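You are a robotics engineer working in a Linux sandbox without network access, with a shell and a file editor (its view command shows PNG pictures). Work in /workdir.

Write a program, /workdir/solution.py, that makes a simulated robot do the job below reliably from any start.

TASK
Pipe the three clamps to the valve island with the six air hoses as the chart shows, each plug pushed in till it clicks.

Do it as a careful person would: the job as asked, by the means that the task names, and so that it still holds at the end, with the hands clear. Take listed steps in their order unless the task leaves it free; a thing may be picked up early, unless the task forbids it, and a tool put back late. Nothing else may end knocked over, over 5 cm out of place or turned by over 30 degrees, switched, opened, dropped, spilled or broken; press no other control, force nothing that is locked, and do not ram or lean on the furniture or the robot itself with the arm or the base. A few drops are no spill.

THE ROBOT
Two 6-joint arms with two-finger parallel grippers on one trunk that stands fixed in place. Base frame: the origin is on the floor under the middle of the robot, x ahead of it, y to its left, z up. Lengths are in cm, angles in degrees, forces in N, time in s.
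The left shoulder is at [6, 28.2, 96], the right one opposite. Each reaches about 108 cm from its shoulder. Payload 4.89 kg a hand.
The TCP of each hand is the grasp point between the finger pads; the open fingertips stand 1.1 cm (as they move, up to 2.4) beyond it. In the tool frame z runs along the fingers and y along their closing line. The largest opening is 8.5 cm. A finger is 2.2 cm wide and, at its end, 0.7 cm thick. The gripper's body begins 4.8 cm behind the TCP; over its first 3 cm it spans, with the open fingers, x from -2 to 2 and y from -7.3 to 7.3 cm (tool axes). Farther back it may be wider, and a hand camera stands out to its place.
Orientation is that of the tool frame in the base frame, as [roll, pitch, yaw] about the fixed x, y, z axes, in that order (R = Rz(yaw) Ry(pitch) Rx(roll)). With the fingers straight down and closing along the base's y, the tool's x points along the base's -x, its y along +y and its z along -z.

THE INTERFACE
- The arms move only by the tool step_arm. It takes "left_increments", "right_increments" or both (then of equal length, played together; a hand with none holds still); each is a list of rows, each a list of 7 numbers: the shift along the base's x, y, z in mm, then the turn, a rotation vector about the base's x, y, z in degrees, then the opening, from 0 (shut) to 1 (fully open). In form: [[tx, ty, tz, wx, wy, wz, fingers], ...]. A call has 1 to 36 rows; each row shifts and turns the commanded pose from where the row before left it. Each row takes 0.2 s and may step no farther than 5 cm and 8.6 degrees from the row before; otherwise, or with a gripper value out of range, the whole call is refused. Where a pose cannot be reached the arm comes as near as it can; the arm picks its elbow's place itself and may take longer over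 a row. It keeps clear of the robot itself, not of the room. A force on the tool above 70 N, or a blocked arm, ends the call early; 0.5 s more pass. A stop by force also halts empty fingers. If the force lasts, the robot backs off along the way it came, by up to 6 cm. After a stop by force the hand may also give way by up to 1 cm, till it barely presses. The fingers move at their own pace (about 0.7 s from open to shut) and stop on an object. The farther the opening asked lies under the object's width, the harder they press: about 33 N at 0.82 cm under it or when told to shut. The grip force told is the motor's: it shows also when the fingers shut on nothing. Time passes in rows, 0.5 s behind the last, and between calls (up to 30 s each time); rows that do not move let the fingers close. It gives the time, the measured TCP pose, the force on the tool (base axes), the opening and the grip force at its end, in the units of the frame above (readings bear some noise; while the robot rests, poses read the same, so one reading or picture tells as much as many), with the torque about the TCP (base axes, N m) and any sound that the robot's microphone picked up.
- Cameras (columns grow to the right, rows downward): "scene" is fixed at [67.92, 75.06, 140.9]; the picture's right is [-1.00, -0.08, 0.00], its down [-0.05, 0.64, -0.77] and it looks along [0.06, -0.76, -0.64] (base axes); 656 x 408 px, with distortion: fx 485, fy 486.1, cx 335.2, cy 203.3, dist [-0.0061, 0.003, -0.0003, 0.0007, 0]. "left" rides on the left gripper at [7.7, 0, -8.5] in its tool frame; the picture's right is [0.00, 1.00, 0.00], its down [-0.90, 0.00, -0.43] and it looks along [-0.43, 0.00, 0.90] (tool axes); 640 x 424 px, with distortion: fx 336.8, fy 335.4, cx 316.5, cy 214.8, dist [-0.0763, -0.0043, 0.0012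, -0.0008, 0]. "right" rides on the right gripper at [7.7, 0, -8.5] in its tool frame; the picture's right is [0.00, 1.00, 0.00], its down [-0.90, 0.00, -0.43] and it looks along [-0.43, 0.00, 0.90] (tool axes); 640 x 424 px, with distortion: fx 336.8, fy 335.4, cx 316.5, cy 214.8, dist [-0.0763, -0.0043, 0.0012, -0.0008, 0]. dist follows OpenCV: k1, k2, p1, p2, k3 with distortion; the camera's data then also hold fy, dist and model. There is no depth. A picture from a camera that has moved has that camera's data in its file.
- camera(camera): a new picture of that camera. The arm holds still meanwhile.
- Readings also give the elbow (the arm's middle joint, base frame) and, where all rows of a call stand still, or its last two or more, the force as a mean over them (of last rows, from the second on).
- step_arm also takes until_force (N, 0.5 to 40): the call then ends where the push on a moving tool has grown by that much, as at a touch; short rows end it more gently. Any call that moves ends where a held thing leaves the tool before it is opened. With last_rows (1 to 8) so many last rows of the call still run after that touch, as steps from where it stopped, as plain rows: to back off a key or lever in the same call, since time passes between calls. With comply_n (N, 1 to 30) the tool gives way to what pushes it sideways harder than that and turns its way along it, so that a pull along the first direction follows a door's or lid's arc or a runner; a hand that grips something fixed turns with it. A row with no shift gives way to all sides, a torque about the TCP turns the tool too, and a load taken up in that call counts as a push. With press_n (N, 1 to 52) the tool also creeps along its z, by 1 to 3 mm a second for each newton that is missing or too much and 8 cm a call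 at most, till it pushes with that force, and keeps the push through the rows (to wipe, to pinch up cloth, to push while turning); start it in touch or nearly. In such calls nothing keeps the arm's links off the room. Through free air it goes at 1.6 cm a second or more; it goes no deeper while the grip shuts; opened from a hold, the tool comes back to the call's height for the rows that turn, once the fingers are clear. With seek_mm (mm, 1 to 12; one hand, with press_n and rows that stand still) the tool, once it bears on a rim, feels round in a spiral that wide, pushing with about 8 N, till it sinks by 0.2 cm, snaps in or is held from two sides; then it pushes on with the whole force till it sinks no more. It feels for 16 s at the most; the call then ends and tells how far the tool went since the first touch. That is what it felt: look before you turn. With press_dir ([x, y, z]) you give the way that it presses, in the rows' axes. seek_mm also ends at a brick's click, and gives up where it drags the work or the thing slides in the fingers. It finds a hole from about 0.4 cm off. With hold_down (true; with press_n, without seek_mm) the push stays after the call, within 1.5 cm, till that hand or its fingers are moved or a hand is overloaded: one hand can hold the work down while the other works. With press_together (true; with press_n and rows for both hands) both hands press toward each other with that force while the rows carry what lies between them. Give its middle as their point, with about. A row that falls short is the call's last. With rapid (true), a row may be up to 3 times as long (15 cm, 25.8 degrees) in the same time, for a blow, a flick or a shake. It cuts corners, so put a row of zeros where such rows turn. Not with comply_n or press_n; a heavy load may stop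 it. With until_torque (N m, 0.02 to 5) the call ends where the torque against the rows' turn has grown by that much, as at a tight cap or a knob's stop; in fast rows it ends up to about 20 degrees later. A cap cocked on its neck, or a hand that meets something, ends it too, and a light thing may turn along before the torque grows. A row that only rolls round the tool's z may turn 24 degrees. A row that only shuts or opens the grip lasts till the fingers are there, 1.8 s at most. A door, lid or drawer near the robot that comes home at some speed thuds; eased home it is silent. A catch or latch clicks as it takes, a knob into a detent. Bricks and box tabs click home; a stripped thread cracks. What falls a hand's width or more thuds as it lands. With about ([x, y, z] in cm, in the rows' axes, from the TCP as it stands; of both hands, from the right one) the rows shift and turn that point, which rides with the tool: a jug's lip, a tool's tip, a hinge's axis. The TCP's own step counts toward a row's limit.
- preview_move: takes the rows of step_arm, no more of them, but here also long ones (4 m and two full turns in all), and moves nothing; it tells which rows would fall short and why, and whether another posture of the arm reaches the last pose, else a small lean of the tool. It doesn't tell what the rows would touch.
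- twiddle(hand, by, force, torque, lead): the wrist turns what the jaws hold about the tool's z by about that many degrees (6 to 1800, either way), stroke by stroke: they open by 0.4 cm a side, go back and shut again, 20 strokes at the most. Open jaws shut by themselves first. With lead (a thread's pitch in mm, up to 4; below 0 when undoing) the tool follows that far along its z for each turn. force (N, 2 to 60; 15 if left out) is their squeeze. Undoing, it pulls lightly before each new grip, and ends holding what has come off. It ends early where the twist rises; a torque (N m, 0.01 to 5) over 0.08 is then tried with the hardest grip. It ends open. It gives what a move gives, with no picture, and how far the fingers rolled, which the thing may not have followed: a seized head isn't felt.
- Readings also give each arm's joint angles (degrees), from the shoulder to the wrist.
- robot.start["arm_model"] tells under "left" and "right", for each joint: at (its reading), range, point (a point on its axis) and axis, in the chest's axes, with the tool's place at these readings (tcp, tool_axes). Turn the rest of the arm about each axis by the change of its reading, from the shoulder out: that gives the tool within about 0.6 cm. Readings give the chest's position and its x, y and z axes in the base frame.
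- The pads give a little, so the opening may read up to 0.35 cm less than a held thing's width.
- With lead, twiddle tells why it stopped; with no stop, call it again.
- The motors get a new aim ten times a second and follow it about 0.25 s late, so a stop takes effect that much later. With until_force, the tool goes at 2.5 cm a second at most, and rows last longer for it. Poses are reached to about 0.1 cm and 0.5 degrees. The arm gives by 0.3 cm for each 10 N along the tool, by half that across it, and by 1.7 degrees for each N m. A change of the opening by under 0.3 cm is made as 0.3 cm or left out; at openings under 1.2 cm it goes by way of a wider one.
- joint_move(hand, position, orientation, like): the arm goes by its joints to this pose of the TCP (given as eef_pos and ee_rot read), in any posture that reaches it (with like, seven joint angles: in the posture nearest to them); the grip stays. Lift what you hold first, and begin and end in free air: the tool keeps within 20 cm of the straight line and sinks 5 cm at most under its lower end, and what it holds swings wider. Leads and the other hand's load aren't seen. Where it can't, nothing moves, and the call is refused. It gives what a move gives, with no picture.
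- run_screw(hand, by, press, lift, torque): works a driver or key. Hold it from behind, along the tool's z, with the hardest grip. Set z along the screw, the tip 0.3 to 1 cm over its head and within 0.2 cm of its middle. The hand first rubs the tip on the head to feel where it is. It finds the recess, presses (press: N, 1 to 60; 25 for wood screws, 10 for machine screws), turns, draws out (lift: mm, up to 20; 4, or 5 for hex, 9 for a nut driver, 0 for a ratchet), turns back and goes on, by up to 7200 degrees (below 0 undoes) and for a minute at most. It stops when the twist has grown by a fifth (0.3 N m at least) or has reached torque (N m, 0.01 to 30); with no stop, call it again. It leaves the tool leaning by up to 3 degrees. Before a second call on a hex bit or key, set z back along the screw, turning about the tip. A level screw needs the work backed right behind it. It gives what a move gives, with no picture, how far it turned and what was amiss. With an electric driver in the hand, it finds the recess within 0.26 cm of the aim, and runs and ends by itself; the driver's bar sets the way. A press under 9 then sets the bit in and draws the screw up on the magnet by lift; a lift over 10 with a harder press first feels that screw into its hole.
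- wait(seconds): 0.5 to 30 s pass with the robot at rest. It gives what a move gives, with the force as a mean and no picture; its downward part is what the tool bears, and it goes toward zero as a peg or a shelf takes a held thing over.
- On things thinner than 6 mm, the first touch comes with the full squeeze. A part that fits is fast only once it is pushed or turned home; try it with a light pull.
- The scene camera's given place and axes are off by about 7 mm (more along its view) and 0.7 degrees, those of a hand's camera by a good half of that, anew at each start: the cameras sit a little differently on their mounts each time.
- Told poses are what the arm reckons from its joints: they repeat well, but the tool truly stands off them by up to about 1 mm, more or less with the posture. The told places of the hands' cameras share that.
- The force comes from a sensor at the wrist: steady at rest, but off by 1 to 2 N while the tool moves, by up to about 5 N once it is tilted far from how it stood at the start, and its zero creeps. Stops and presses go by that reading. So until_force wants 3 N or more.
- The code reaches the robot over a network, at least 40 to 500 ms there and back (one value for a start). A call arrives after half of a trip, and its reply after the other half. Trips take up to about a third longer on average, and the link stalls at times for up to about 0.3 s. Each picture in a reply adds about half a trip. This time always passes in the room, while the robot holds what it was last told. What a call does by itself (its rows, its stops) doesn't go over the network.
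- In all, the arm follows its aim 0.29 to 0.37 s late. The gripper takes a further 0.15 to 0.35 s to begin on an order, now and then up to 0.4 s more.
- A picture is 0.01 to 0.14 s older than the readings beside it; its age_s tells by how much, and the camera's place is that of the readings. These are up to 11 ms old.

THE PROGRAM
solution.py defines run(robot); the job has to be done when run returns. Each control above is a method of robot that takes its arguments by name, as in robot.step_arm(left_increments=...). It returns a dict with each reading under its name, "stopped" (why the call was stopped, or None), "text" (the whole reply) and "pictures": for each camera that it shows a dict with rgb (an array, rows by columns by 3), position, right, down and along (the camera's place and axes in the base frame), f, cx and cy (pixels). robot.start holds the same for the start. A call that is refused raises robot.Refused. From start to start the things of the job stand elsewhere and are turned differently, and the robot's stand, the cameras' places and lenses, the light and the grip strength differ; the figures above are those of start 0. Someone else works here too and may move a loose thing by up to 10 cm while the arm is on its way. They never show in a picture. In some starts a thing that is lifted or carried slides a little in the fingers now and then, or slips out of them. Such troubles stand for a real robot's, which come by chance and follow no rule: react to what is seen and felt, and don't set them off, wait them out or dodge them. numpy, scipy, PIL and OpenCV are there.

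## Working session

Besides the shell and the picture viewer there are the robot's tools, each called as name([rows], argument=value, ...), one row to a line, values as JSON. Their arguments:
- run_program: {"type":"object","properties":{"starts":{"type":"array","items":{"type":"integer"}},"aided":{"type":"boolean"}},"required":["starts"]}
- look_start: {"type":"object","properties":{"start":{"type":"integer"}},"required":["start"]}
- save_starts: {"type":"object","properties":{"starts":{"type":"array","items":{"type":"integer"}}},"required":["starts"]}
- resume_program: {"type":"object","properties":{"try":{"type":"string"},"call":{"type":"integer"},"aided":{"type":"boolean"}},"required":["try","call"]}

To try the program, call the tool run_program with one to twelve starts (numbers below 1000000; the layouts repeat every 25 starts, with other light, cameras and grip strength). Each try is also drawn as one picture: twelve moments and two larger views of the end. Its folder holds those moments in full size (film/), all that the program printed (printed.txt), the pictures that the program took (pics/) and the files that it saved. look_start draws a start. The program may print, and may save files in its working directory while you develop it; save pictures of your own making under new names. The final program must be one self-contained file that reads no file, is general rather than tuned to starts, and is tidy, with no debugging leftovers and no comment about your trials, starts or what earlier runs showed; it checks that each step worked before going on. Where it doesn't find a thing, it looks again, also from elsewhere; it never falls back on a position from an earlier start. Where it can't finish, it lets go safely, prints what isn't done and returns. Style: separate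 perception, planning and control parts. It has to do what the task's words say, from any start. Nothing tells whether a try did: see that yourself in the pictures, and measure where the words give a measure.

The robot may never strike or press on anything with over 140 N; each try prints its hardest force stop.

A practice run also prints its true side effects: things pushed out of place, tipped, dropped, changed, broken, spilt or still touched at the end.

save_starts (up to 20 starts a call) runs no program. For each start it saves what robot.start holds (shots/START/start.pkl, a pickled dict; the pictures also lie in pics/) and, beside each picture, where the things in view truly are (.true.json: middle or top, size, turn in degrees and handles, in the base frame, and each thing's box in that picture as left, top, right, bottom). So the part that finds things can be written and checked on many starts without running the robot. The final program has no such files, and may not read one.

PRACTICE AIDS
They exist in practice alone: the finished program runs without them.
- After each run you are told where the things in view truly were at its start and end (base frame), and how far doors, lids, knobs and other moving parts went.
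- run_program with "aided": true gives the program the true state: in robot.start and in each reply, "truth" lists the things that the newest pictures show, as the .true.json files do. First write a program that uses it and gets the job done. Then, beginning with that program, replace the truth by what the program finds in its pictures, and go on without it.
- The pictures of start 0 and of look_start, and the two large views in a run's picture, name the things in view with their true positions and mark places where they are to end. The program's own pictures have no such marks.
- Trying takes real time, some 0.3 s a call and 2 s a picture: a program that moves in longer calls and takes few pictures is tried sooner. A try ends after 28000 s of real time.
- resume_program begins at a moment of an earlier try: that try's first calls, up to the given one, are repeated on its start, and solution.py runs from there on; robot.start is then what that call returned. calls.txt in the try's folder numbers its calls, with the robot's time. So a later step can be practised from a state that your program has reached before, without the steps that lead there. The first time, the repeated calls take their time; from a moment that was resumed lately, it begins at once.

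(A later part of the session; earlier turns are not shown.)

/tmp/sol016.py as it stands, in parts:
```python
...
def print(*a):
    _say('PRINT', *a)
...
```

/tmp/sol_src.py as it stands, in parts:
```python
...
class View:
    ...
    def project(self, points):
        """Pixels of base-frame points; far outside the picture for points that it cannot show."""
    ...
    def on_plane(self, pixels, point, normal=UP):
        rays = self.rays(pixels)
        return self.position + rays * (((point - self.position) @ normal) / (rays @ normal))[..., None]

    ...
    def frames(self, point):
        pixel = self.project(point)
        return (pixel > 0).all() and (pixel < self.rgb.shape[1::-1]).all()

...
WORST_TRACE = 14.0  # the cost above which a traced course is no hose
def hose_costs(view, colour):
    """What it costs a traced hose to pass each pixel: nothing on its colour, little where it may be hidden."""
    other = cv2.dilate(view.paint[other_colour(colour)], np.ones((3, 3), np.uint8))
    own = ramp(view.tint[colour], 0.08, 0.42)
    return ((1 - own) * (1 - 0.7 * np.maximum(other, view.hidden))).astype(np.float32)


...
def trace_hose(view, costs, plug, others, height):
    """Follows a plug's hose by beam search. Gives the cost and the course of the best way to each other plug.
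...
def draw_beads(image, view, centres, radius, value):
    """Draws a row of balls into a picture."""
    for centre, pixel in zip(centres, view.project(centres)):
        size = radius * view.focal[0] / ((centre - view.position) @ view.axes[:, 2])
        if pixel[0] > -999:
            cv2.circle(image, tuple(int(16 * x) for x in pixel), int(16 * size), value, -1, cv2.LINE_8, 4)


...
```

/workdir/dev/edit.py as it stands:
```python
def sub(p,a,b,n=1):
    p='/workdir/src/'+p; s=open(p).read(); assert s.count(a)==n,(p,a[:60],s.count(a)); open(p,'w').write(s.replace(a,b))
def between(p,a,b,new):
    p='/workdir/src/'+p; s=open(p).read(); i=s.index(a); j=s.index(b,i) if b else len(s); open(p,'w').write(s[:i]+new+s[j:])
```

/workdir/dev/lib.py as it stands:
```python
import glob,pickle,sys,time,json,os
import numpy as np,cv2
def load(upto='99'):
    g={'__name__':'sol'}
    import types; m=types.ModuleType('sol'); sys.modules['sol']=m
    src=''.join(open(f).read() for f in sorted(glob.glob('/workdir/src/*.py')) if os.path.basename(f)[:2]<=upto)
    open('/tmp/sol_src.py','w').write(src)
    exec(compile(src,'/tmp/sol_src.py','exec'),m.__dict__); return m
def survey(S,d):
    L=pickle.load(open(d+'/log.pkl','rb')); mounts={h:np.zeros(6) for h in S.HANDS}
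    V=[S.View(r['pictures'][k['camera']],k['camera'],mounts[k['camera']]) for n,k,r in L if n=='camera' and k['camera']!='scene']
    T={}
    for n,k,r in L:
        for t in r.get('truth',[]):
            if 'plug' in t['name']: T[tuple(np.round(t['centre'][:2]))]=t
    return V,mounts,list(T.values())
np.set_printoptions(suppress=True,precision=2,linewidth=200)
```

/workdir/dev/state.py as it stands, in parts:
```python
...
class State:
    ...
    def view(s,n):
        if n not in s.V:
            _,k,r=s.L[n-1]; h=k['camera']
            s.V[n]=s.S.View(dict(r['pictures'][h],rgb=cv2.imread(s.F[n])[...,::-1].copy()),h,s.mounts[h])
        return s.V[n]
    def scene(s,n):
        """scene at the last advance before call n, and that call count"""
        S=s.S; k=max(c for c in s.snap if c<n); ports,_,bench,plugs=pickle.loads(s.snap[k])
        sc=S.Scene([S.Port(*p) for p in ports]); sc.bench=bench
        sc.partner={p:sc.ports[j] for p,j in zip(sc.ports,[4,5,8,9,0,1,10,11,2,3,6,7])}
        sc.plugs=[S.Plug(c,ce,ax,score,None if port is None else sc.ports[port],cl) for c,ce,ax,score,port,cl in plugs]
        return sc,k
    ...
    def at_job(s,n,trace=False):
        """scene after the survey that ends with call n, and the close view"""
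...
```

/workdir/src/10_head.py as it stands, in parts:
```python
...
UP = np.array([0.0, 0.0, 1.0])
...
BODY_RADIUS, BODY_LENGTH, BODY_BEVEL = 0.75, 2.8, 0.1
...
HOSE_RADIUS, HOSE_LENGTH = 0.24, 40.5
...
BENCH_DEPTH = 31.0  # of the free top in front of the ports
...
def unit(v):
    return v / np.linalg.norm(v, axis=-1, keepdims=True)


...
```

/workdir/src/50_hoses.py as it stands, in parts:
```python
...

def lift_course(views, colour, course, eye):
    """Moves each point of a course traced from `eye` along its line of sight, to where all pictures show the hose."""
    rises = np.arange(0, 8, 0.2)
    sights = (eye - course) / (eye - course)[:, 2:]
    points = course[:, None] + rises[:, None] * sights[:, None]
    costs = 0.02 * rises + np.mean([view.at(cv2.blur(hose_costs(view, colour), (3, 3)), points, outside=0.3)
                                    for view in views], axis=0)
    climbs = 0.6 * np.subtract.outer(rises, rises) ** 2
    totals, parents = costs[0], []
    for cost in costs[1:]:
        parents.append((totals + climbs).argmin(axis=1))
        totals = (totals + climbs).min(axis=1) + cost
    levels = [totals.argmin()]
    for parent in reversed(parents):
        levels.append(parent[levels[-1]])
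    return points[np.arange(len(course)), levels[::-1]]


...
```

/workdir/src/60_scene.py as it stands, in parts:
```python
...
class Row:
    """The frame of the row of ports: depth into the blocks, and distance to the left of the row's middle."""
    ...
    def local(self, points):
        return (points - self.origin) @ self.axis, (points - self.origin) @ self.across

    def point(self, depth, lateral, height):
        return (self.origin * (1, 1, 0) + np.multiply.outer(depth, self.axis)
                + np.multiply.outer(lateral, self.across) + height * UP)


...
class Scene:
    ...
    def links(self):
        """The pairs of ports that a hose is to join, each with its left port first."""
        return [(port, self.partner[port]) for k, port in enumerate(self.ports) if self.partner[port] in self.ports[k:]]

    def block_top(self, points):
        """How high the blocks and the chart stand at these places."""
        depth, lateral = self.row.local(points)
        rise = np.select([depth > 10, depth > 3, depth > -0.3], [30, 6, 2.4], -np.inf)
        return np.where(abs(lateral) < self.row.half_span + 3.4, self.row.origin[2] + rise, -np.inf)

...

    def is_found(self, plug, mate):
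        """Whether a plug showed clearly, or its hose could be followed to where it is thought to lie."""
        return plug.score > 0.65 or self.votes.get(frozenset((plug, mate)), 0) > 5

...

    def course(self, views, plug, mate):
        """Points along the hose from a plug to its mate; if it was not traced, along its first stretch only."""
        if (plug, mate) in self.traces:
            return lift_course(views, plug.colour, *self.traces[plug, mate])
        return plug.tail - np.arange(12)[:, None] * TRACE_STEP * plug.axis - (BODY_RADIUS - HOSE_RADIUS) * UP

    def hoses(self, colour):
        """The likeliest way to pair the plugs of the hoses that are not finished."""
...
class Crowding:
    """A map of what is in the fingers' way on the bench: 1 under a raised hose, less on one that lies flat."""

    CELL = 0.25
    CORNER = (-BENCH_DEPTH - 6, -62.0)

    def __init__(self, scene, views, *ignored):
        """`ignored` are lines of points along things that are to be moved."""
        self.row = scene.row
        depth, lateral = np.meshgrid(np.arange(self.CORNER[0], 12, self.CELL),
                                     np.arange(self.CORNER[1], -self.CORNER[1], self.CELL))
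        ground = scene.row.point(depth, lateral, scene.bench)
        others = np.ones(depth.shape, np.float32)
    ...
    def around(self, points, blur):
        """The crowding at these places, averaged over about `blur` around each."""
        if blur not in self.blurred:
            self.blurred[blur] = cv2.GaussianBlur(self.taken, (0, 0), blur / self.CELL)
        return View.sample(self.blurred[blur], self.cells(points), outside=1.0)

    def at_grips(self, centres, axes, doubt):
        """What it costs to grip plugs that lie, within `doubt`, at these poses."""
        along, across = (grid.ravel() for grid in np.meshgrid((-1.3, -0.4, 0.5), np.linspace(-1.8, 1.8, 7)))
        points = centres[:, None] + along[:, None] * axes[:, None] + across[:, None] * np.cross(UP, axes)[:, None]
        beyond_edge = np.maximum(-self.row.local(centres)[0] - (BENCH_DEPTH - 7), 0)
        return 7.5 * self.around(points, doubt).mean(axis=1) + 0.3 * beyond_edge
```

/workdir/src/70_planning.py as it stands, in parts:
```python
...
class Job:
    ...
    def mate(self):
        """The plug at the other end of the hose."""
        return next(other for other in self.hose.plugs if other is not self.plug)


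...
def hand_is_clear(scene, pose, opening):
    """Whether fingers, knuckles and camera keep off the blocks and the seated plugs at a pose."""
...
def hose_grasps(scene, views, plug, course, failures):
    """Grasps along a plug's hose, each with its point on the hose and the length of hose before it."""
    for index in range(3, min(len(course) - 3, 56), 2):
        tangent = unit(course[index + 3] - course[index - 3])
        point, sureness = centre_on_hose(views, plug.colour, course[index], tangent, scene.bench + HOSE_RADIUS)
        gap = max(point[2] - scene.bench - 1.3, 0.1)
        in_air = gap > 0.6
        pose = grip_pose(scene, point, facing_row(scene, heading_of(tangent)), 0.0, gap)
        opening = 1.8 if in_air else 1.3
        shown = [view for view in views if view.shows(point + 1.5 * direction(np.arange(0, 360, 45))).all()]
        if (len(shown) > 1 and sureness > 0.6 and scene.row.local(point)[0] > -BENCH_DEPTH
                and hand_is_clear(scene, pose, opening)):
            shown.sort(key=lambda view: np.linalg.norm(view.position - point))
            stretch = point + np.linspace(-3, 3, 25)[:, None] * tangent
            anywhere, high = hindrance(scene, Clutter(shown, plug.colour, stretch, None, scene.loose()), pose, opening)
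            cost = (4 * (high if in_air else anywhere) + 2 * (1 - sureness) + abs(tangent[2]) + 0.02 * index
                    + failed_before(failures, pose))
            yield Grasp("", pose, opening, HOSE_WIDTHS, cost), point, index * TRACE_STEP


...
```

View /workdir/v/a.png

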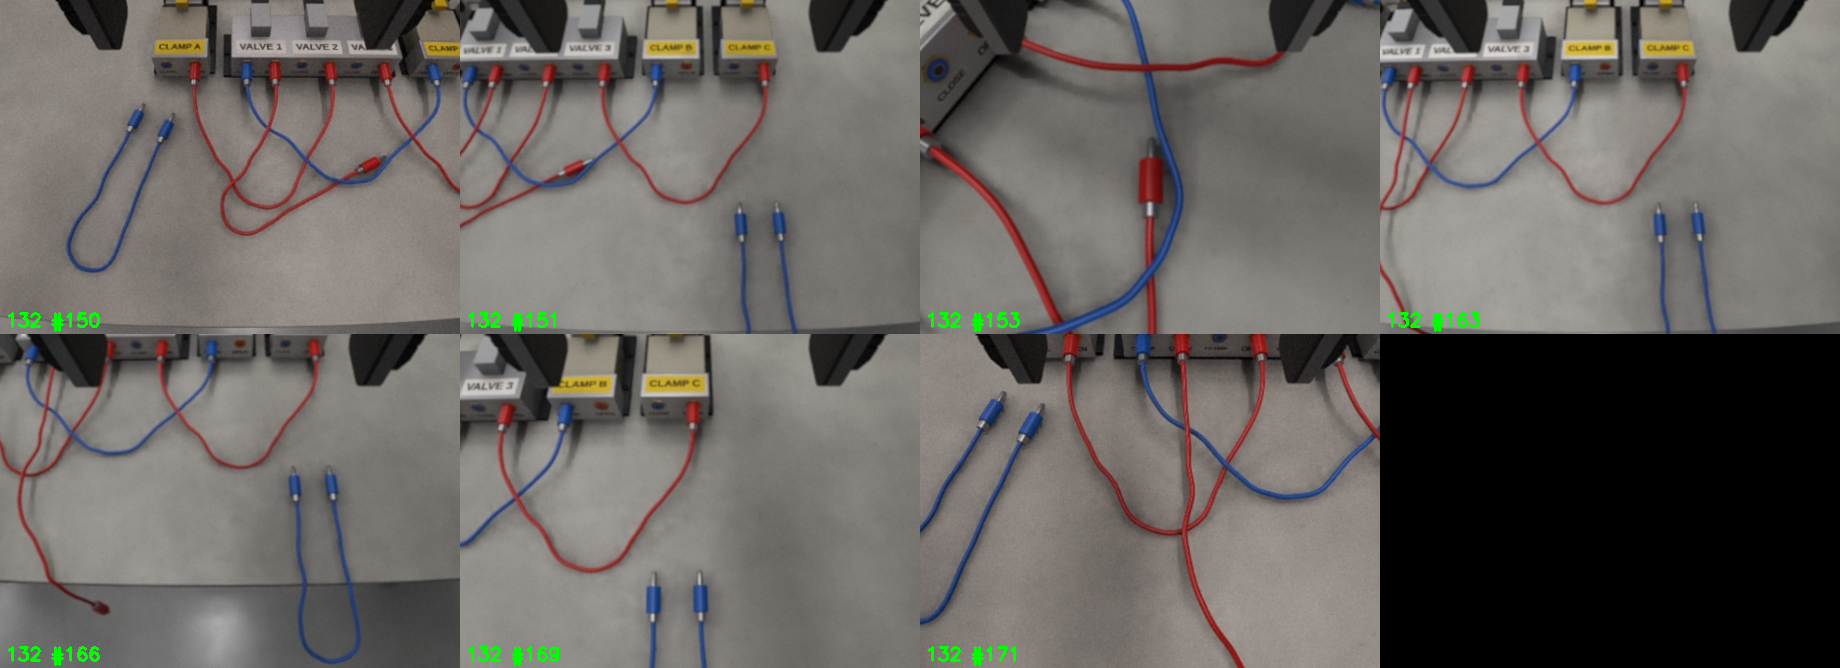

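```bash
cd /workdir; cat src/10_head.py; cat src/20_view.py; cat dev/t16.py; cat dev/offline.py | head -60
```

```text
"""Pipe three clamps to a valve island with six push-in air hoses.

The program has three parts:
  perception  finds ports, labels, plugs and hoses in the hand cameras' pictures,
  planning    assigns hoses to ports and chooses hands, grasps and views,
  control     moves the arms, and grips, carries and pushes in the plugs.

Lengths are in cm and angles in degrees, in the robot's base frame.
"""
import contextlib
import itertools
from dataclasses import dataclass, replace
from functools import cache, cached_property, partial

import cv2
import numpy as np
from scipy.optimize import least_squares, linear_sum_assignment
from scipy.spatial.transform import Rotation

HANDS = ("left", "right")
SIDE = {"left": 1.0, "right": -1.0}
COLOURS = ("blue", "red")
UP = np.array([0.0, 0.0, 1.0])

# The parts. A plug is a steel nipple, a coloured body and a steel ferrule.
BODY_RADIUS, BODY_LENGTH, BODY_BEVEL = 0.75, 2.8, 0.1
NIPPLE_RADIUS, NIPPLE_LENGTH = 0.28, 1.4
FERRULE_RADIUS, FERRULE_LENGTH = 0.55, 0.7
HOSE_RADIUS, HOSE_LENGTH = 0.24, 40.5
LATCH_TRAVEL = 0.6  # the last part of a plug's way into its port, which needs the firm push
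SEATED_GAP = 0.08  # the most that a latched plug seems to stand out
RING_DIAMETER, PORT_PITCH = 1.55, 4.1
PORT_COUNT, PLUGS_PER_COLOUR = 12, 6
BENCH_DEPTH = 31.0  # of the free top in front of the ports
LABEL_PLACE, LABEL_SIZE = (1.65, 2.0), (6.5, 1.7)  # behind and above a pair of ports; width and height

# The gripper, with the fingers nearly shut.
FINGER_REACH, FINGER_WIDTH, FINGER_THICKNESS = 2.35, 2.2, 0.7
FULL_OPENING = 8.5
CAMERA_PLACE = np.array([7.7, 0.0, -8.5])


def other_hand(hand):
    return HANDS[1 - HANDS.index(hand)]


def other_colour(colour):
    return COLOURS[1 - COLOURS.index(colour)]


def unit(v):
    return v / np.linalg.norm(v, axis=-1, keepdims=True)


def turn(rotation_vector):
    return Rotation.from_rotvec(rotation_vector, degrees=True).as_matrix()


def turn_between(a, b):
    """The rotation vector that takes orientation a to orientation b."""
    return Rotation.from_matrix(b @ a.T).as_rotvec(degrees=True)


def direction(heading, pitch=0.0):
    h, p = np.radians(heading), np.radians(pitch)
    return np.stack([np.cos(h) * np.cos(p), np.sin(h) * np.cos(p), np.sin(p) + 0 * h], axis=-1)


def heading_of(v):
    return np.degrees(np.arctan2(v[..., 1], v[..., 0]))


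def wrap(angle):
    return (angle + 180.0) % 360.0 - 180.0


def ramp(value, low, high):
    return np.clip((value - low) / (high - low), 0.0, 1.0)


def tool_axes(heading, tilt, lean=0.0):
    """Fingers down and closing across `heading`, swung `tilt` towards it and `lean` about it."""
    return turn([0, 0, heading]) @ turn([lean, 0, 0]) @ turn([0, -tilt, 0]) @ np.diag([-1.0, 1.0, -1.0])


@dataclass
class Pose:
    position: np.ndarray
    axes: np.ndarray

    def moved(self, shift):
        return Pose(self.position + shift, self.axes)


# ======================================================================================
# Perception
# ======================================================================================

class View:
    """A hand camera's picture. `mount` (shift and turn, in camera axes) corrects its told pose."""

    def __init__(self, picture, hand, mount):
        self.hand, self.mount = hand, mount
        self.rgb = np.asarray(picture["rgb"])
        self.told_position = np.array(picture["position"], float)
        axes = np.array([picture["right"], picture["down"], picture["along"]], float).T
        self.told_axes = Rotation.from_matrix(axes).as_matrix()
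        self.focal = np.array([picture["f"], picture.get("fy", picture["f"])], float)
        self.centre = np.array([picture["cx"], picture["cy"]], float)
        self.distortion = np.array(picture.get("dist", np.zeros(5)), float)

    @property
    def position(self):
        return self.told_position + self.told_axes @ self.mount[:3]

    @property
    def axes(self):
        return self.told_axes @ turn(self.mount[3:])

    def project(self, points):
        """Pixels of base-frame points; far outside the picture for points that it cannot show."""
        local = (np.asarray(points) - self.position) @ self.axes
        depth = np.maximum(local[..., 2], 1e-3)
        x, y = local[..., 0] / depth, local[..., 1] / depth
        k1, k2, p1, p2, k3 = self.distortion
        r2 = x * x + y * y
        bounded = np.minimum(r2, 2.5)
        gain = 1 + bounded * (k1 + bounded * (k2 + bounded * k3))
        u = x * gain + 2 * p1 * x * y + p2 * (r2 + 2 * x * x)
        v = y * gain + p1 * (r2 + 2 * y * y) + 2 * p2 * x * y
        pixels = np.stack([u, v], axis=-1) * self.focal + self.centre
        return np.where((r2 < 2.5)[..., None], pixels, -999.0)

    def local_rays(self, pixels):
        matrix = np.array([[self.focal[0], 0, self.centre[0]], [0, self.focal[1], self.centre[1]], [0, 0, 1]])
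        flat = np.asarray(pixels, float).reshape(-1, 1, 2)
        xy = cv2.undistortPointsIter(flat, matrix, self.distortion, None, None, (cv2.TERM_CRITERIA_COUNT, 12, 0))
        rays = np.concatenate([xy[:, 0], np.ones((len(flat), 1))], axis=1)
        return unit(rays).reshape(np.shape(pixels)[:-1] + (3,))

    def rays(self, pixels):
        return self.local_rays(pixels) @ self.axes.T

    def on_plane(self, pixels, point, normal=UP):
        rays = self.rays(pixels)
        return self.position + rays * (((point - self.position) @ normal) / (rays @ normal))[..., None]

    @staticmethod
    def sample(image, pixels, outside=0.0):
        flat = np.asarray(pixels, np.float32).reshape(-1, 2)
        padded = np.zeros((-(-max(len(flat), 1) // 1024), 1024, 2), np.float32)
        padded.reshape(-1, 2)[:len(flat)] = flat
        values = cv2.remap(image, padded, None, cv2.INTER_LINEAR, borderValue=outside)
        return values.reshape(-1)[:len(flat)].reshape(np.shape(pixels)[:-1])

    def at(self, image, points, outside=0.0):
        return self.sample(image, self.project(points), outside)

    def frames(self, point):
        pixel = self.project(point)
        return (pixel > 0).all() and (pixel < self.rgb.shape[1::-1]).all()

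    def shows(self, points):
        return self.at(self.hidden, points, outside=1.0) < 0.5

    @cached_property
    def balanced(self):
        """The colour planes, scaled so that the grey bench top is 1 in each."""
        image = cv2.GaussianBlur(self.rgb.astype(np.float32), (0, 0), 0.6)
        bench = np.median(image[:int(0.6 * len(image)):4, ::4].reshape(-1, 3), axis=0)
        return cv2.split(image / np.maximum(bench, 8.0))

    @cached_property
    def brightness(self):
        return sum(self.balanced) / 3

    @cached_property
    def tint(self):
        """How strongly each pixel leans to a colour, whatever light falls on it: 0 for grey."""
        r, g, b = self.balanced
        return {"red": (r - np.maximum(g, b)) / (r + 0.15),
                "blue": (b - r) / (b + 0.15),
                "yellow": (np.minimum(r, g) - b) / (g + 0.15)}

    @cached_property
    def paint(self):
        """How surely each pixel shows a hose or a plug body of a colour, from 0 to 1."""
        return {colour: ramp(self.tint[colour], 0.18, 0.42) for colour in COLOURS}

    @cached_property
    def painted(self):
        """Either colour, and the grey seams where the two meet."""
        either = np.maximum(*self.paint.values())
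        seams = [cv2.dilate(paint, np.ones((7, 7), np.uint8)) for paint in self.paint.values()]
        closed = cv2.morphologyEx(either, cv2.MORPH_CLOSE, np.ones((5, 5), np.uint8))
        return np.maximum(either, np.min([*seams, closed], axis=0))

    @cached_property
    def likely(self):
        """The paint of a colour, and a good part of whatever may lie over it."""
        return {colour: paint + 0.6 * (self.painted - paint) for colour, paint in self.paint.items()}

    @cached_property
    def unsure(self):
        """1 wherever a plug or a hose may be, as far as this picture tells."""
        return np.maximum(cv2.dilate(self.painted, np.ones((3, 3), np.uint8)), self.hidden)

    @cached_property
    def hidden(self):
        """1 where the gripper's own dark fingers fill the picture."""
        dark = (self.brightness < 0.42) & (np.maximum(self.tint["red"], self.tint["blue"]) < 0.25)
        dark[:int(0.56 * len(dark))] = False
        dark = cv2.morphologyEx(dark.astype(np.uint8), cv2.MORPH_OPEN, np.ones((11, 11), np.uint8))
        labels = cv2.connectedComponents(dark)[1]
        fingers = np.isin(labels, [k for k in np.unique(labels[-1]) if k])
        return cv2.dilate(fingers.astype(np.float32), np.ones((5, 5), np.uint8))


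# compare the new detection with the logged one, and test follow_hose on every half-fitted hose
from state import *
from multiprocessing import Pool
S=load()
def one(name):
    R=State(S,name); out=[]; errs=[]
    for n,i,port,c,d,l in R.jobs():
        R.V={}; sc,close=R.at_job(n,True); p=sc.plugs[i] if i<len(sc.plugs) else None
        best=min((q for q in sc.loose() if q.colour[0]==c),key=lambda q:np.linalg.norm((q.centre-sc.row.point(d,l,74.7))[:2]))
        e=np.linalg.norm((best.centre-sc.row.point(d,l,74.7))[:2])
        if e>0.8 or best.score<0.66: out.append('#%d (%.1f,%.1f)->(%.1f,%.1f,h%.0f,%.2f)'%(n,d,l,*sc.row.local(best.centre),best.heading,best.score))
        m=[q for q in sc.plugs if q.port is sc.partner[sc.ports[port]]]
        if m:
            was=best.centre.copy(); sc.follow_hose(best,m[0]); errs.append(np.linalg.norm((best.centre-was)[:2]))
    return name,out,np.round(errs,0).astype(int)
with Pool(2) as P:
    for r in P.imap(one,[d.split('/')[-1] for a in sys.argv[1:] for d in sorted(glob.glob('/workdir/runs/'+a))]): print(*r)
# views of a run by call number, with the run's calibration, for the current sources
import sys,re,pickle,glob,numpy as np,cv2
sys.path.insert(0,'/workdir/dev')
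from lib import load
from pics import files
class Run:
    def __init__(s,S,name):
        s.S=S; s.d=glob.glob('/workdir/runs/'+name)[0]; s.start,s.L=pickle.load(open(s.d+'/log.pkl','rb')); s.F=files(s.d)
        s.text=open(s.d+'/log.txt').read().split('\n'); s.mounts={h:np.zeros(6) for h in S.HANDS}; s.V={}
        k=[i for i,l in enumerate(s.text) if l.startswith('ports')][0]
        s.nports=max(int(l.split()[0][1:]) for l in s.text[:k] if l.strip().startswith('#'))
        s.ports=S.locate_ports([s.view(n) for n in sorted(s.F) if n<=s.nports],s.mounts)
    def view(s,n):
        if n not in s.V:
            _,k,r=s.L[n-1]; h=k['camera']
            s.V[n]=s.S.View(dict(r['pictures'][h],rgb=cv2.imread(s.F[n])[...,::-1].copy()),h,s.mounts[h])
        return s.V[n]
```

```bash
cd /workdir; cat dev/state.py; cat > dev/t18.py <<'E'
# the bench edge and wide pictures
from state import *
S=load()
ims=[]
for name,n in (('028_start132',165),('028_start132',166),('028_start132',162),('028_start132',321)):
    R=State(S,name); v=R.view(min(c for c in R.F if c>=n)); row=S.Row(R.ports); im=v.rgb[...,::-1].copy()
    for d in (-31,-33,-35):
        for p in v.project(row.point(d*np.ones(40),np.linspace(-50,50,40),74.0)): cv2.circle(im,(int(p[0]),int(p[1])),1,(0,255,0),-1)
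    ims.append(im[::-1,::-1])
cv2.imwrite('/workdir/v/a.png',np.vstack([np.hstack(ims[:2]),np.hstack(ims[2:])]))
E
cd dev; python3 t18.py
```

```text
# scene state of a run at an `advance` (from snap.pkl), for the current sources
import sys,pickle,glob,re,numpy as np,cv2
sys.path.insert(0,'/workdir/dev')
from lib import load
from pics import files
class State:
    def __init__(s,S,name):
        s.S=S; s.d=glob.glob('/workdir/runs/'+name)[0]; s.start,s.L=pickle.load(open(s.d+'/log.pkl','rb')); s.F=files(s.d)
        s.snap=pickle.load(open(s.d+'/snap.pkl','rb')); s.V={}
        s.mounts=pickle.loads(s.snap[min(s.snap)])[1]
        s.kin={h:S.Kinematics(s.start['arm_model'][h],s.start) for h in S.HANDS}
        s.text=open(s.d+'/log.txt').read().split('\n')
    def view(s,n):
        if n not in s.V:
            _,k,r=s.L[n-1]; h=k['camera']
            s.V[n]=s.S.View(dict(r['pictures'][h],rgb=cv2.imread(s.F[n])[...,::-1].copy()),h,s.mounts[h])
        return s.V[n]
    def scene(s,n):
        """scene at the last advance before call n, and that call count"""
        S=s.S; k=max(c for c in s.snap if c<n); ports,_,bench,plugs=pickle.loads(s.snap[k])
        sc=S.Scene([S.Port(*p) for p in ports]); sc.bench=bench
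        sc.partner={p:sc.ports[j] for p,j in zip(sc.ports,[4,5,8,9,0,1,10,11,2,3,6,7])}
        sc.plugs=[S.Plug(c,ce,ax,score,None if port is None else sc.ports[port],cl) for c,ce,ax,score,port,cl in plugs]
        return sc,k
    def jobs(s):
        """(call of the last overview, plug index, port index, colour, depth, lateral) of each job"""
        out=[]; n=0
        for l in s.text:
            w=l.split()
            if w and w[0].startswith('#'): n=int(w[0][1:])
            m=re.match(r'JOB (\d+) ([rb])\((\S+),(\S+),h(\S+)\) (\d+)',l)
            if m: out.append((n,int(m[1]),int(m[6]),m[2],float(m[3]),float(m[4])))
        return out
    def at_job(s,n,trace=False):
        """scene after the survey that ends with call n, and the close view"""
        sc,k=s.scene(n); cams=[c for c in sorted(s.F) if k<c<=n]
        views=[s.view(c) for c in cams]
        if trace: sc.add_overviews(views)
        else: sc.views=views; sc.track(views)
        close=s.view(min(c for c in s.F if c>n))
        return sc,closeTraceback (most recent call last):
  File "/workdir/dev/t18.py", line 6, in <module>
    R=State(S,name); v=R.view(min(c for c in R.F if c>=n)); row=S.Row(R.ports); im=v.rgb[...,::-1].copy()
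                                                                      ^^^^^^^
AttributeError: 'State' object has no attribute 'ports'
```

View /workdir/v/a.png

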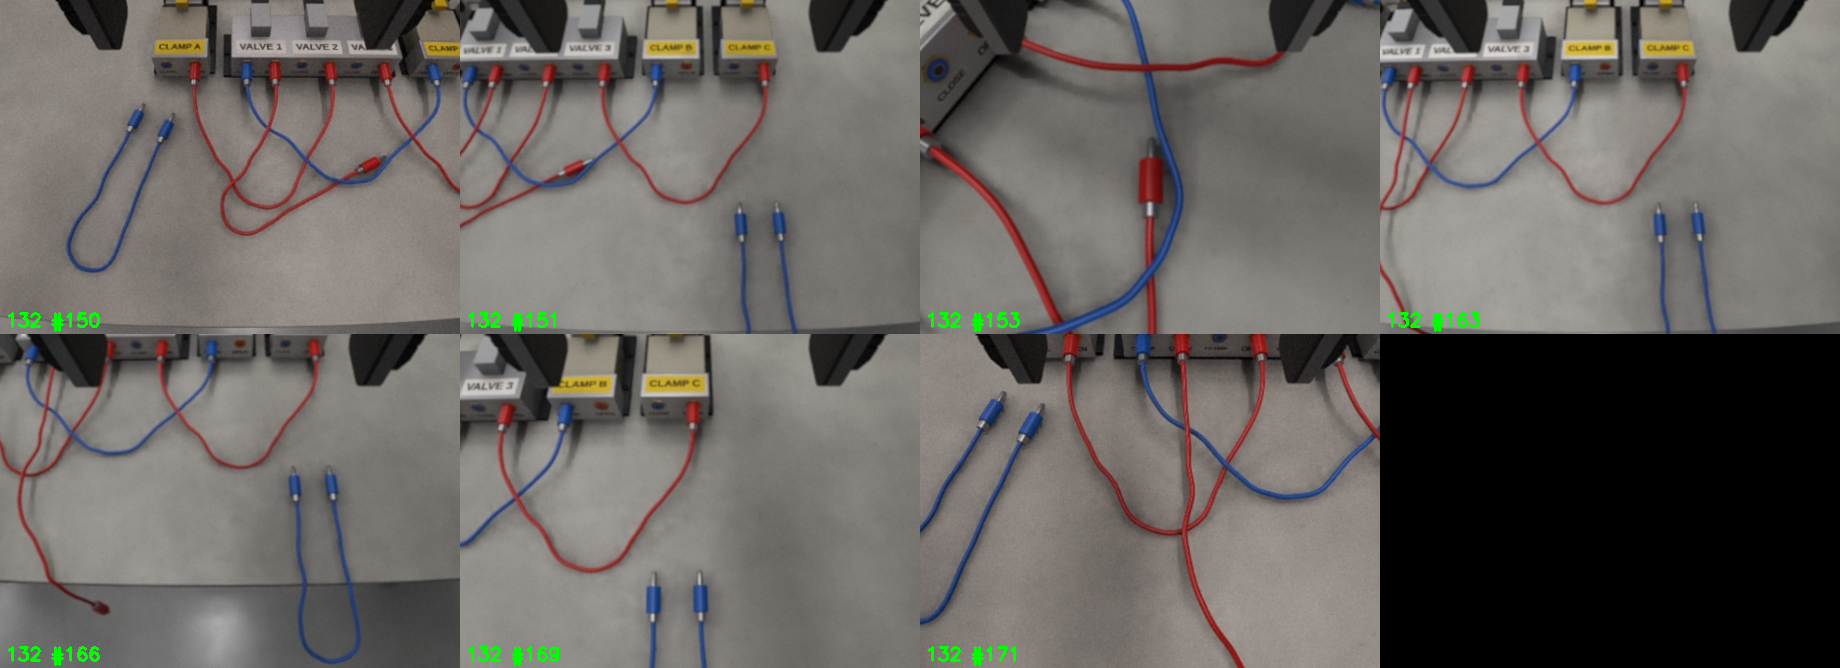

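```bash
cd /workdir; cat > dev/t18.py <<'E'
# the bench edge and wide pictures
from state import *
S=load()
ims=[]
for name,n in (('028_start132',165),('028_start132',166),('028_start130',22),('028_start125',22)):
    R=State(S,name); v=R.view(min(c for c in R.F if c>=n)); row=R.scene(40)[0].row; im=v.rgb[...,::-1].copy()
    for d in (-31,-33,-35):
        for p in v.project(row.point(d*np.ones(40),np.linspace(-50,50,40),74.0)): cv2.circle(im,(int(p[0]),int(p[1])),1,(0,255,0),-1)
    ims.append(im[::-1,::-1])
cv2.imwrite('/workdir/v/a.png',np.vstack([np.hstack(ims[:2]),np.hstack(ims[2:])]))
E
cd dev; python3 t18.py
```

```text
(no output)
```

View /workdir/v/a.png

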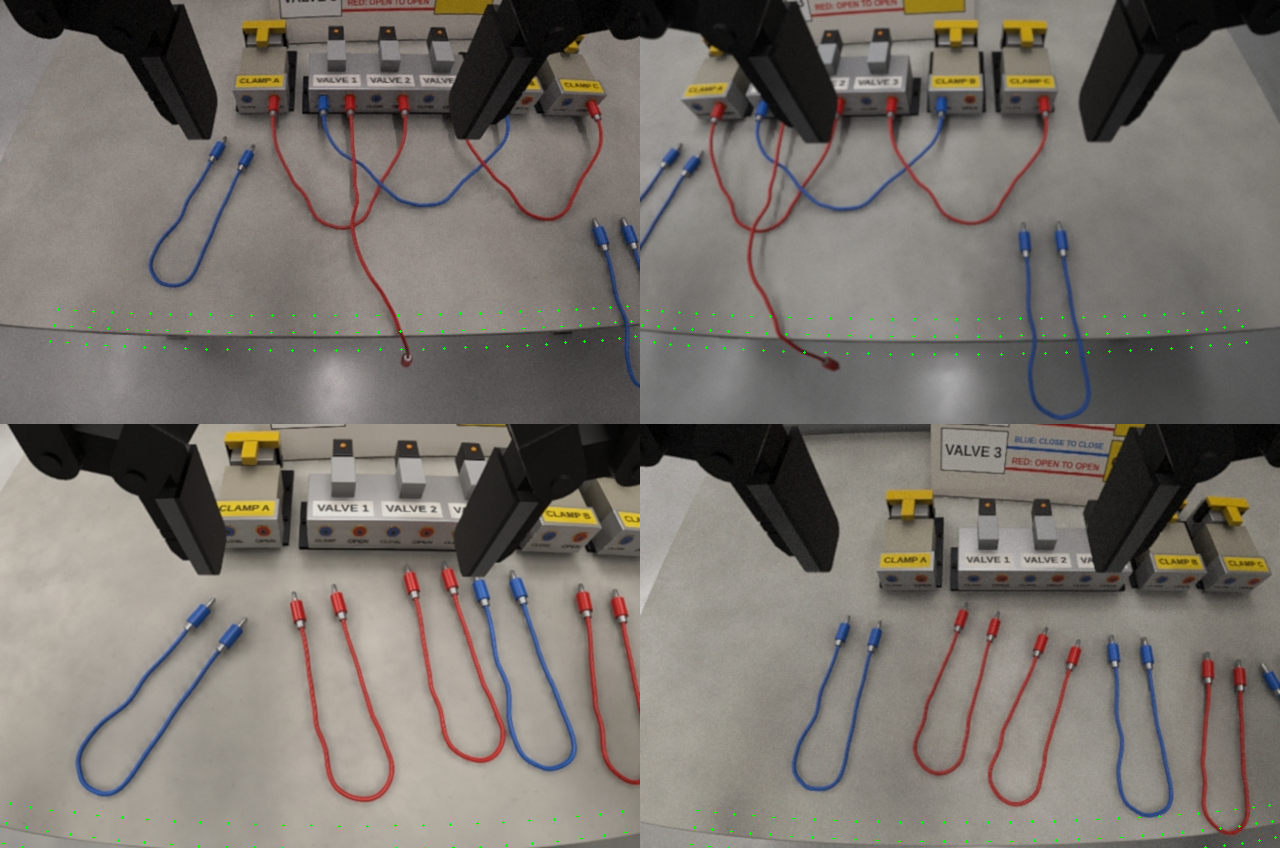

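```bash
cd /workdir; grep -n "BENCH_DEPTH" src/*.py; cp -r src dev/src_028; cd dev && python3 - <<'E'
from edit import *
sub('10_head.py','BENCH_DEPTH = 31.0  # of the free top in front of the ports','BENCH_DEPTH = 33.5  # from the ports to the front edge')
sub('60_scene.py','CORNER = (-BENCH_DEPTH - 6, -62.0)','CORNER = (-BENCH_DEPTH - 3.5, -62.0)')
sub('60_scene.py','''        beyond_edge = np.maximum(-self.row.local(centres)[0] - (BENCH_DEPTH - 7), 0)
        return 7.5 * self.around(points, doubt).mean(axis=1) + 0.3 * beyond_edge
''','''        return 7.5 * self.around(points, doubt).mean(axis=1) + 0.3 * np.maximum(9.5 - self.row.to_edge(centres), 0)
''')
sub('60_scene.py','''    def point(self, depth, lateral, height):''','''    def to_edge(self, points):
        """How far inside the bench's front edge these places are."""
        return BENCH_DEPTH + self.local(points)[0]

    def point(self, depth, lateral, height):''')
between('60_scene.py','    def is_found(self','    def course(self','''    def overhangs(self, plug):
        return self.row.to_edge(plug.centre) < 0

    def is_found(self, plug, mate):
        """Whether a plug is on the bench and showed clearly, or its hose led to where it is thought to lie."""
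        return not self.overhangs(plug) and (plug.score > 0.65 or self.votes.get(frozenset((plug, mate)), 0) > 5)

    def search_costs(self, view, colour, known):
        """The costs for tracing a hose that may hang over the edge, and is none of those between the `known` plugs."""
        height, costs = self.bench + HOSE_RADIUS, hose_costs(view, colour)
        pixels = np.moveaxis(np.indices(costs.shape)[::-1], 0, -1)
        mask = np.zeros_like(costs)
        for first, second in known:
            cost, course = trace_hose(view, costs, first, [second], height)[0]
            if cost < WORST_TRACE:
                draw_beads(mask, view, course, 2 * HOSE_RADIUS, 0.5)
        beyond = self.row.to_edge(view.on_plane(pixels, height * UP)) < 0
        return np.maximum(np.where(beyond, np.minimum(costs, 0.15), costs), mask)

    def follow_hose(self, plug, mate):
        """Takes a lost plug to lie at the far end of the hose that starts from its mate."""
        seated = {other.port: other for other in self.plugs if other.port and other.colour == plug.colour}
        known = [hose.plugs for hose in self.hoses(plug.colour) if plug not in hose.plugs]
        known += [(seated[left], seated[right]) for left, right in self.links() if left in seated and right in seated]
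        traces = [(*trace_hose(view, self.search_costs(view, plug.colour, known), mate, [None],
                               self.bench + HOSE_RADIUS)[0], view) for view in self.views if view.frames(mate.tail)]
        traces = [trace for trace in traces if self.block_top(trace[1][-1] + 4 * self.row.axis) < self.bench
                  or all(np.linalg.norm((trace[1][-1] - other.tail)[:2]) > 2.5 for other in seated.values())]
        if traces:
            _, course, view = min(traces, key=lambda trace: trace[0])
            self.traces[plug, mate] = course[::-1], view.position
            plug.axis, plug.score = unit(course[-1] - course[-5]), 0.0
            plug.centre = plug.centre - plug.tail + course[-1] + (BODY_RADIUS - HOSE_RADIUS) * UP

''')
sub('70_planning.py','sureness > 0.6 and scene.row.local(point)[0] > -BENCH_DEPTH\n                and hand_is_clear(scene, pose, opening)):','sureness > 0.6 and scene.row.to_edge(point) > 2.5\n                and hand_is_clear(scene, pose, opening)):')
E
cat edit.py; cat > t19.py <<'E'
# follow_hose on lost plugs: cost and end in every view
from state import *
S=load()
name=sys.argv[1]; R=State(S,name); ims=[]
for n in map(int,sys.argv[2].split(',')):
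    R.V={}; sc,close=R.at_job(n,True); p=sc.plugs[11]; m=sc.plugs[9]
    seated={o.port:o for o in sc.plugs if o.port and o.colour==p.colour}
    known=[h.plugs for h in sc.hoses(p.colour) if p not in h.plugs]+[(seated[l],seated[r]) for l,r in sc.links() if l in seated and r in seated]
    out=[]
    for v in sc.views:
        if v.frames(m.tail):
            c,course=S.trace_hose(v,sc.search_costs(v,p.colour,known),m,[None],sc.bench+0.24)[0]
            out.append('%.1f(%.0f,%.0f)'%(c,*sc.row.local(course[-1])))
    sc.follow_hose(p,m); print(n,out,np.round(sc.row.local(p.centre),1))
E
python3 t19.py 028_start132 172,305,328,443,657
```

```text
src/10_head.py:34:BENCH_DEPTH = 31.0  # of the free top in front of the ports
src/60_scene.py:228:    CORNER = (-BENCH_DEPTH - 6, -62.0)
src/60_scene.py:257:        beyond_edge = np.maximum(-self.row.local(centres)[0] - (BENCH_DEPTH - 7), 0)
src/70_planning.py:422:        if (len(shown) > 1 and sureness > 0.6 and scene.row.local(point)[0] > -BENCH_DEPTH
def sub(p,a,b,n=1):
    p='/workdir/src/'+p; s=open(p).read(); assert s.count(a)==n,(p,a[:60],s.count(a)); open(p,'w').write(s.replace(a,b))
def between(p,a,b,new):
    p='/workdir/src/'+p; s=open(p).read(); i=s.index(a); j=s.index(b,i) if b else len(s); open(p,'w').write(s[:i]+new+s[j:])
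172 ['4.7(-35,-2)', '4.7(-34,-0)', '3.9(-41,4)', '4.1(-37,0)', '9.9(-41,2)', '19.9(-42,9)', '8.3(-39,1)', '4.1(-1,6)'] [-43.1   3.5]
305 ['6.1(-35,-2)', '6.9(-34,-0)', '4.9(-41,4)', '7.2(-37,0)', '10.3(-40,1)', '19.8(-43,17)', '9.2(-39,2)', '8.6(-37,2)'] [-43.1   3.6]
328 ['7.8(-34,26)', '9.6(-35,10)', '6.0(-41,15)', '9.4(-41,18)', '11.4(-42,16)', '21.2(-43,12)', '9.8(-41,17)', '6.6(-2,6)'] [-43.3  14.8]
443 ['7.3(-34,26)', '9.1(-34,10)', '6.4(-41,15)', '9.3(-41,17)', '11.2(-42,18)', '21.6(-43,13)', '9.4(-41,17)', '6.5(-2,6)'] [-43.2  14.7]
657 ['9.4(-34,8)', '10.4(-34,8)', '8.1(-41,13)', '10.6(-40,13)', '12.4(-41,12)', '20.9(-43,14)', '12.0(-41,14)', '6.7(-2,6)'] [0.3 5.9]
```

```bash
cd /workdir/dev && python3 - <<'E'
from edit import *
between('60_scene.py','    def search_costs(self','    def course(self','''    def other_courses(self, plug):
        """The courses in space of the hoses that have a plug's colour but are known to join other plugs."""
        seated = {other.port: other for other in self.plugs if other.port and other.colour == plug.colour}
        pairs = [hose.plugs for hose in self.hoses(plug.colour) if plug not in hose.plugs]
        pairs += [(seated[left], seated[right]) for left, right in self.links() if left in seated and right in seated]
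        costs = [hose_costs(view, plug.colour) for view in self.views]
        for first, second in pairs:
            cost, course, view = best_trace(self.views, costs, first, second, self.bench + HOSE_RADIUS)
            if cost < WORST_TRACE:
                yield lift_course(self.views, plug.colour, course, view.position)

    def follow_hose(self, plug, mate):
        """Takes a lost plug to lie at the far end of its mate's hose, which may hang over the bench's edge."""
        height, others, costs = self.bench + HOSE_RADIUS, list(self.other_courses(plug)), []
        for view in self.views:
            own = hose_costs(view, plug.colour)
            beyond = self.row.to_edge(view.on_plane(np.indices(own.shape)[::-1].transpose(1, 2, 0), height * UP)) < 0
            taken = np.zeros_like(own)
            for course in others:
                draw_beads(taken, view, course, 2 * HOSE_RADIUS, 0.5)
            costs.append(np.maximum(np.where(beyond, np.minimum(own, 0.15), own), taken))
        cost, course, view = best_trace(self.views, costs, mate, None, height)
        if cost < 2 * WORST_TRACE:
            self.traces[plug, mate] = course[::-1], view.position
            plug.axis, plug.score = unit(course[-1] - course[-5]), 0.0
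            plug.centre = plug.centre - plug.tail + course[-1] + (BODY_RADIUS - HOSE_RADIUS) * UP

''')
sub('50_hoses.py','def lift_course(','''def best_trace(views, costs, plug, other, height):
    """The cost, the course and the view of the best way from a plug to another in any of these pictures."""
    traces = [(*trace_hose(view, own, plug, [other], height)[0], view)
              for view, own in zip(views, costs) if view.frames(plug.tail)]
    return min(traces, key=lambda trace: trace[0], default=(np.inf, None, None))


def lift_course(''')
E
cat > t19.py <<'E'
# follow_hose on lost plugs: cost and end in every view
from state import *
import time
S=load()
name=sys.argv[1]; R=State(S,name); ims=[]
bt=S.best_trace
def spy(views,costs,plug,other,h):
    if other is None:
        print('   ',' '.join('%.1f(%.0f,%.0f)'%(c,*sc.row.local(course[-1])) for v,o in zip(views,costs) if v.frames(plug.tail) for c,course in S.trace_hose(v,o,plug,[None],h)))
    return bt(views,costs,plug,other,h)
S.best_trace=spy
for n in map(int,sys.argv[2].split(',')):
    R.V={}; sc,close=R.at_job(n,True); p=sc.plugs[11]; m=sc.plugs[9]
    t=time.time(); sc.follow_hose(p,m); print(n,np.round(sc.row.local(p.centre),1),'%.1fs'%(time.time()-t))
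E
python3 t19.py 028_start132 172,305,328,443,657
```

```text
    5.0(-34,-2) 4.4(-34,-0) 3.9(-41,4) 4.5(-37,0) 9.8(-41,2) 19.9(-42,9) 8.2(-39,1) 7.3(-38,4)
172 [-43.1   3.5] 4.8s
    6.2(-34,-2) 7.2(-34,-0) 4.9(-41,4) 7.3(-37,0) 10.2(-40,0) 19.8(-43,17) 9.2(-39,2) 9.6(-37,2)
305 [-43.2   3.6] 4.6s
    7.6(-34,26) 9.3(-35,10) 6.1(-41,15) 9.4(-41,18) 11.3(-42,18) 21.2(-43,12) 9.8(-41,17) 18.0(-36,32)
328 [-43.3  14.8] 4.6s
    7.0(-34,26) 9.1(-34,10) 6.7(-41,16) 9.2(-41,17) 11.2(-42,18) 21.6(-43,13) 9.5(-41,17) 18.1(-35,34)
443 [-43.5  15.4] 4.5s
    9.4(-34,25) 10.3(-34,9) 7.9(-41,13) 10.7(-40,13) 12.4(-41,13) 20.9(-43,14) 11.9(-40,13) 18.4(-38,29)
657 [-43.1  12.6] 4.7s
```

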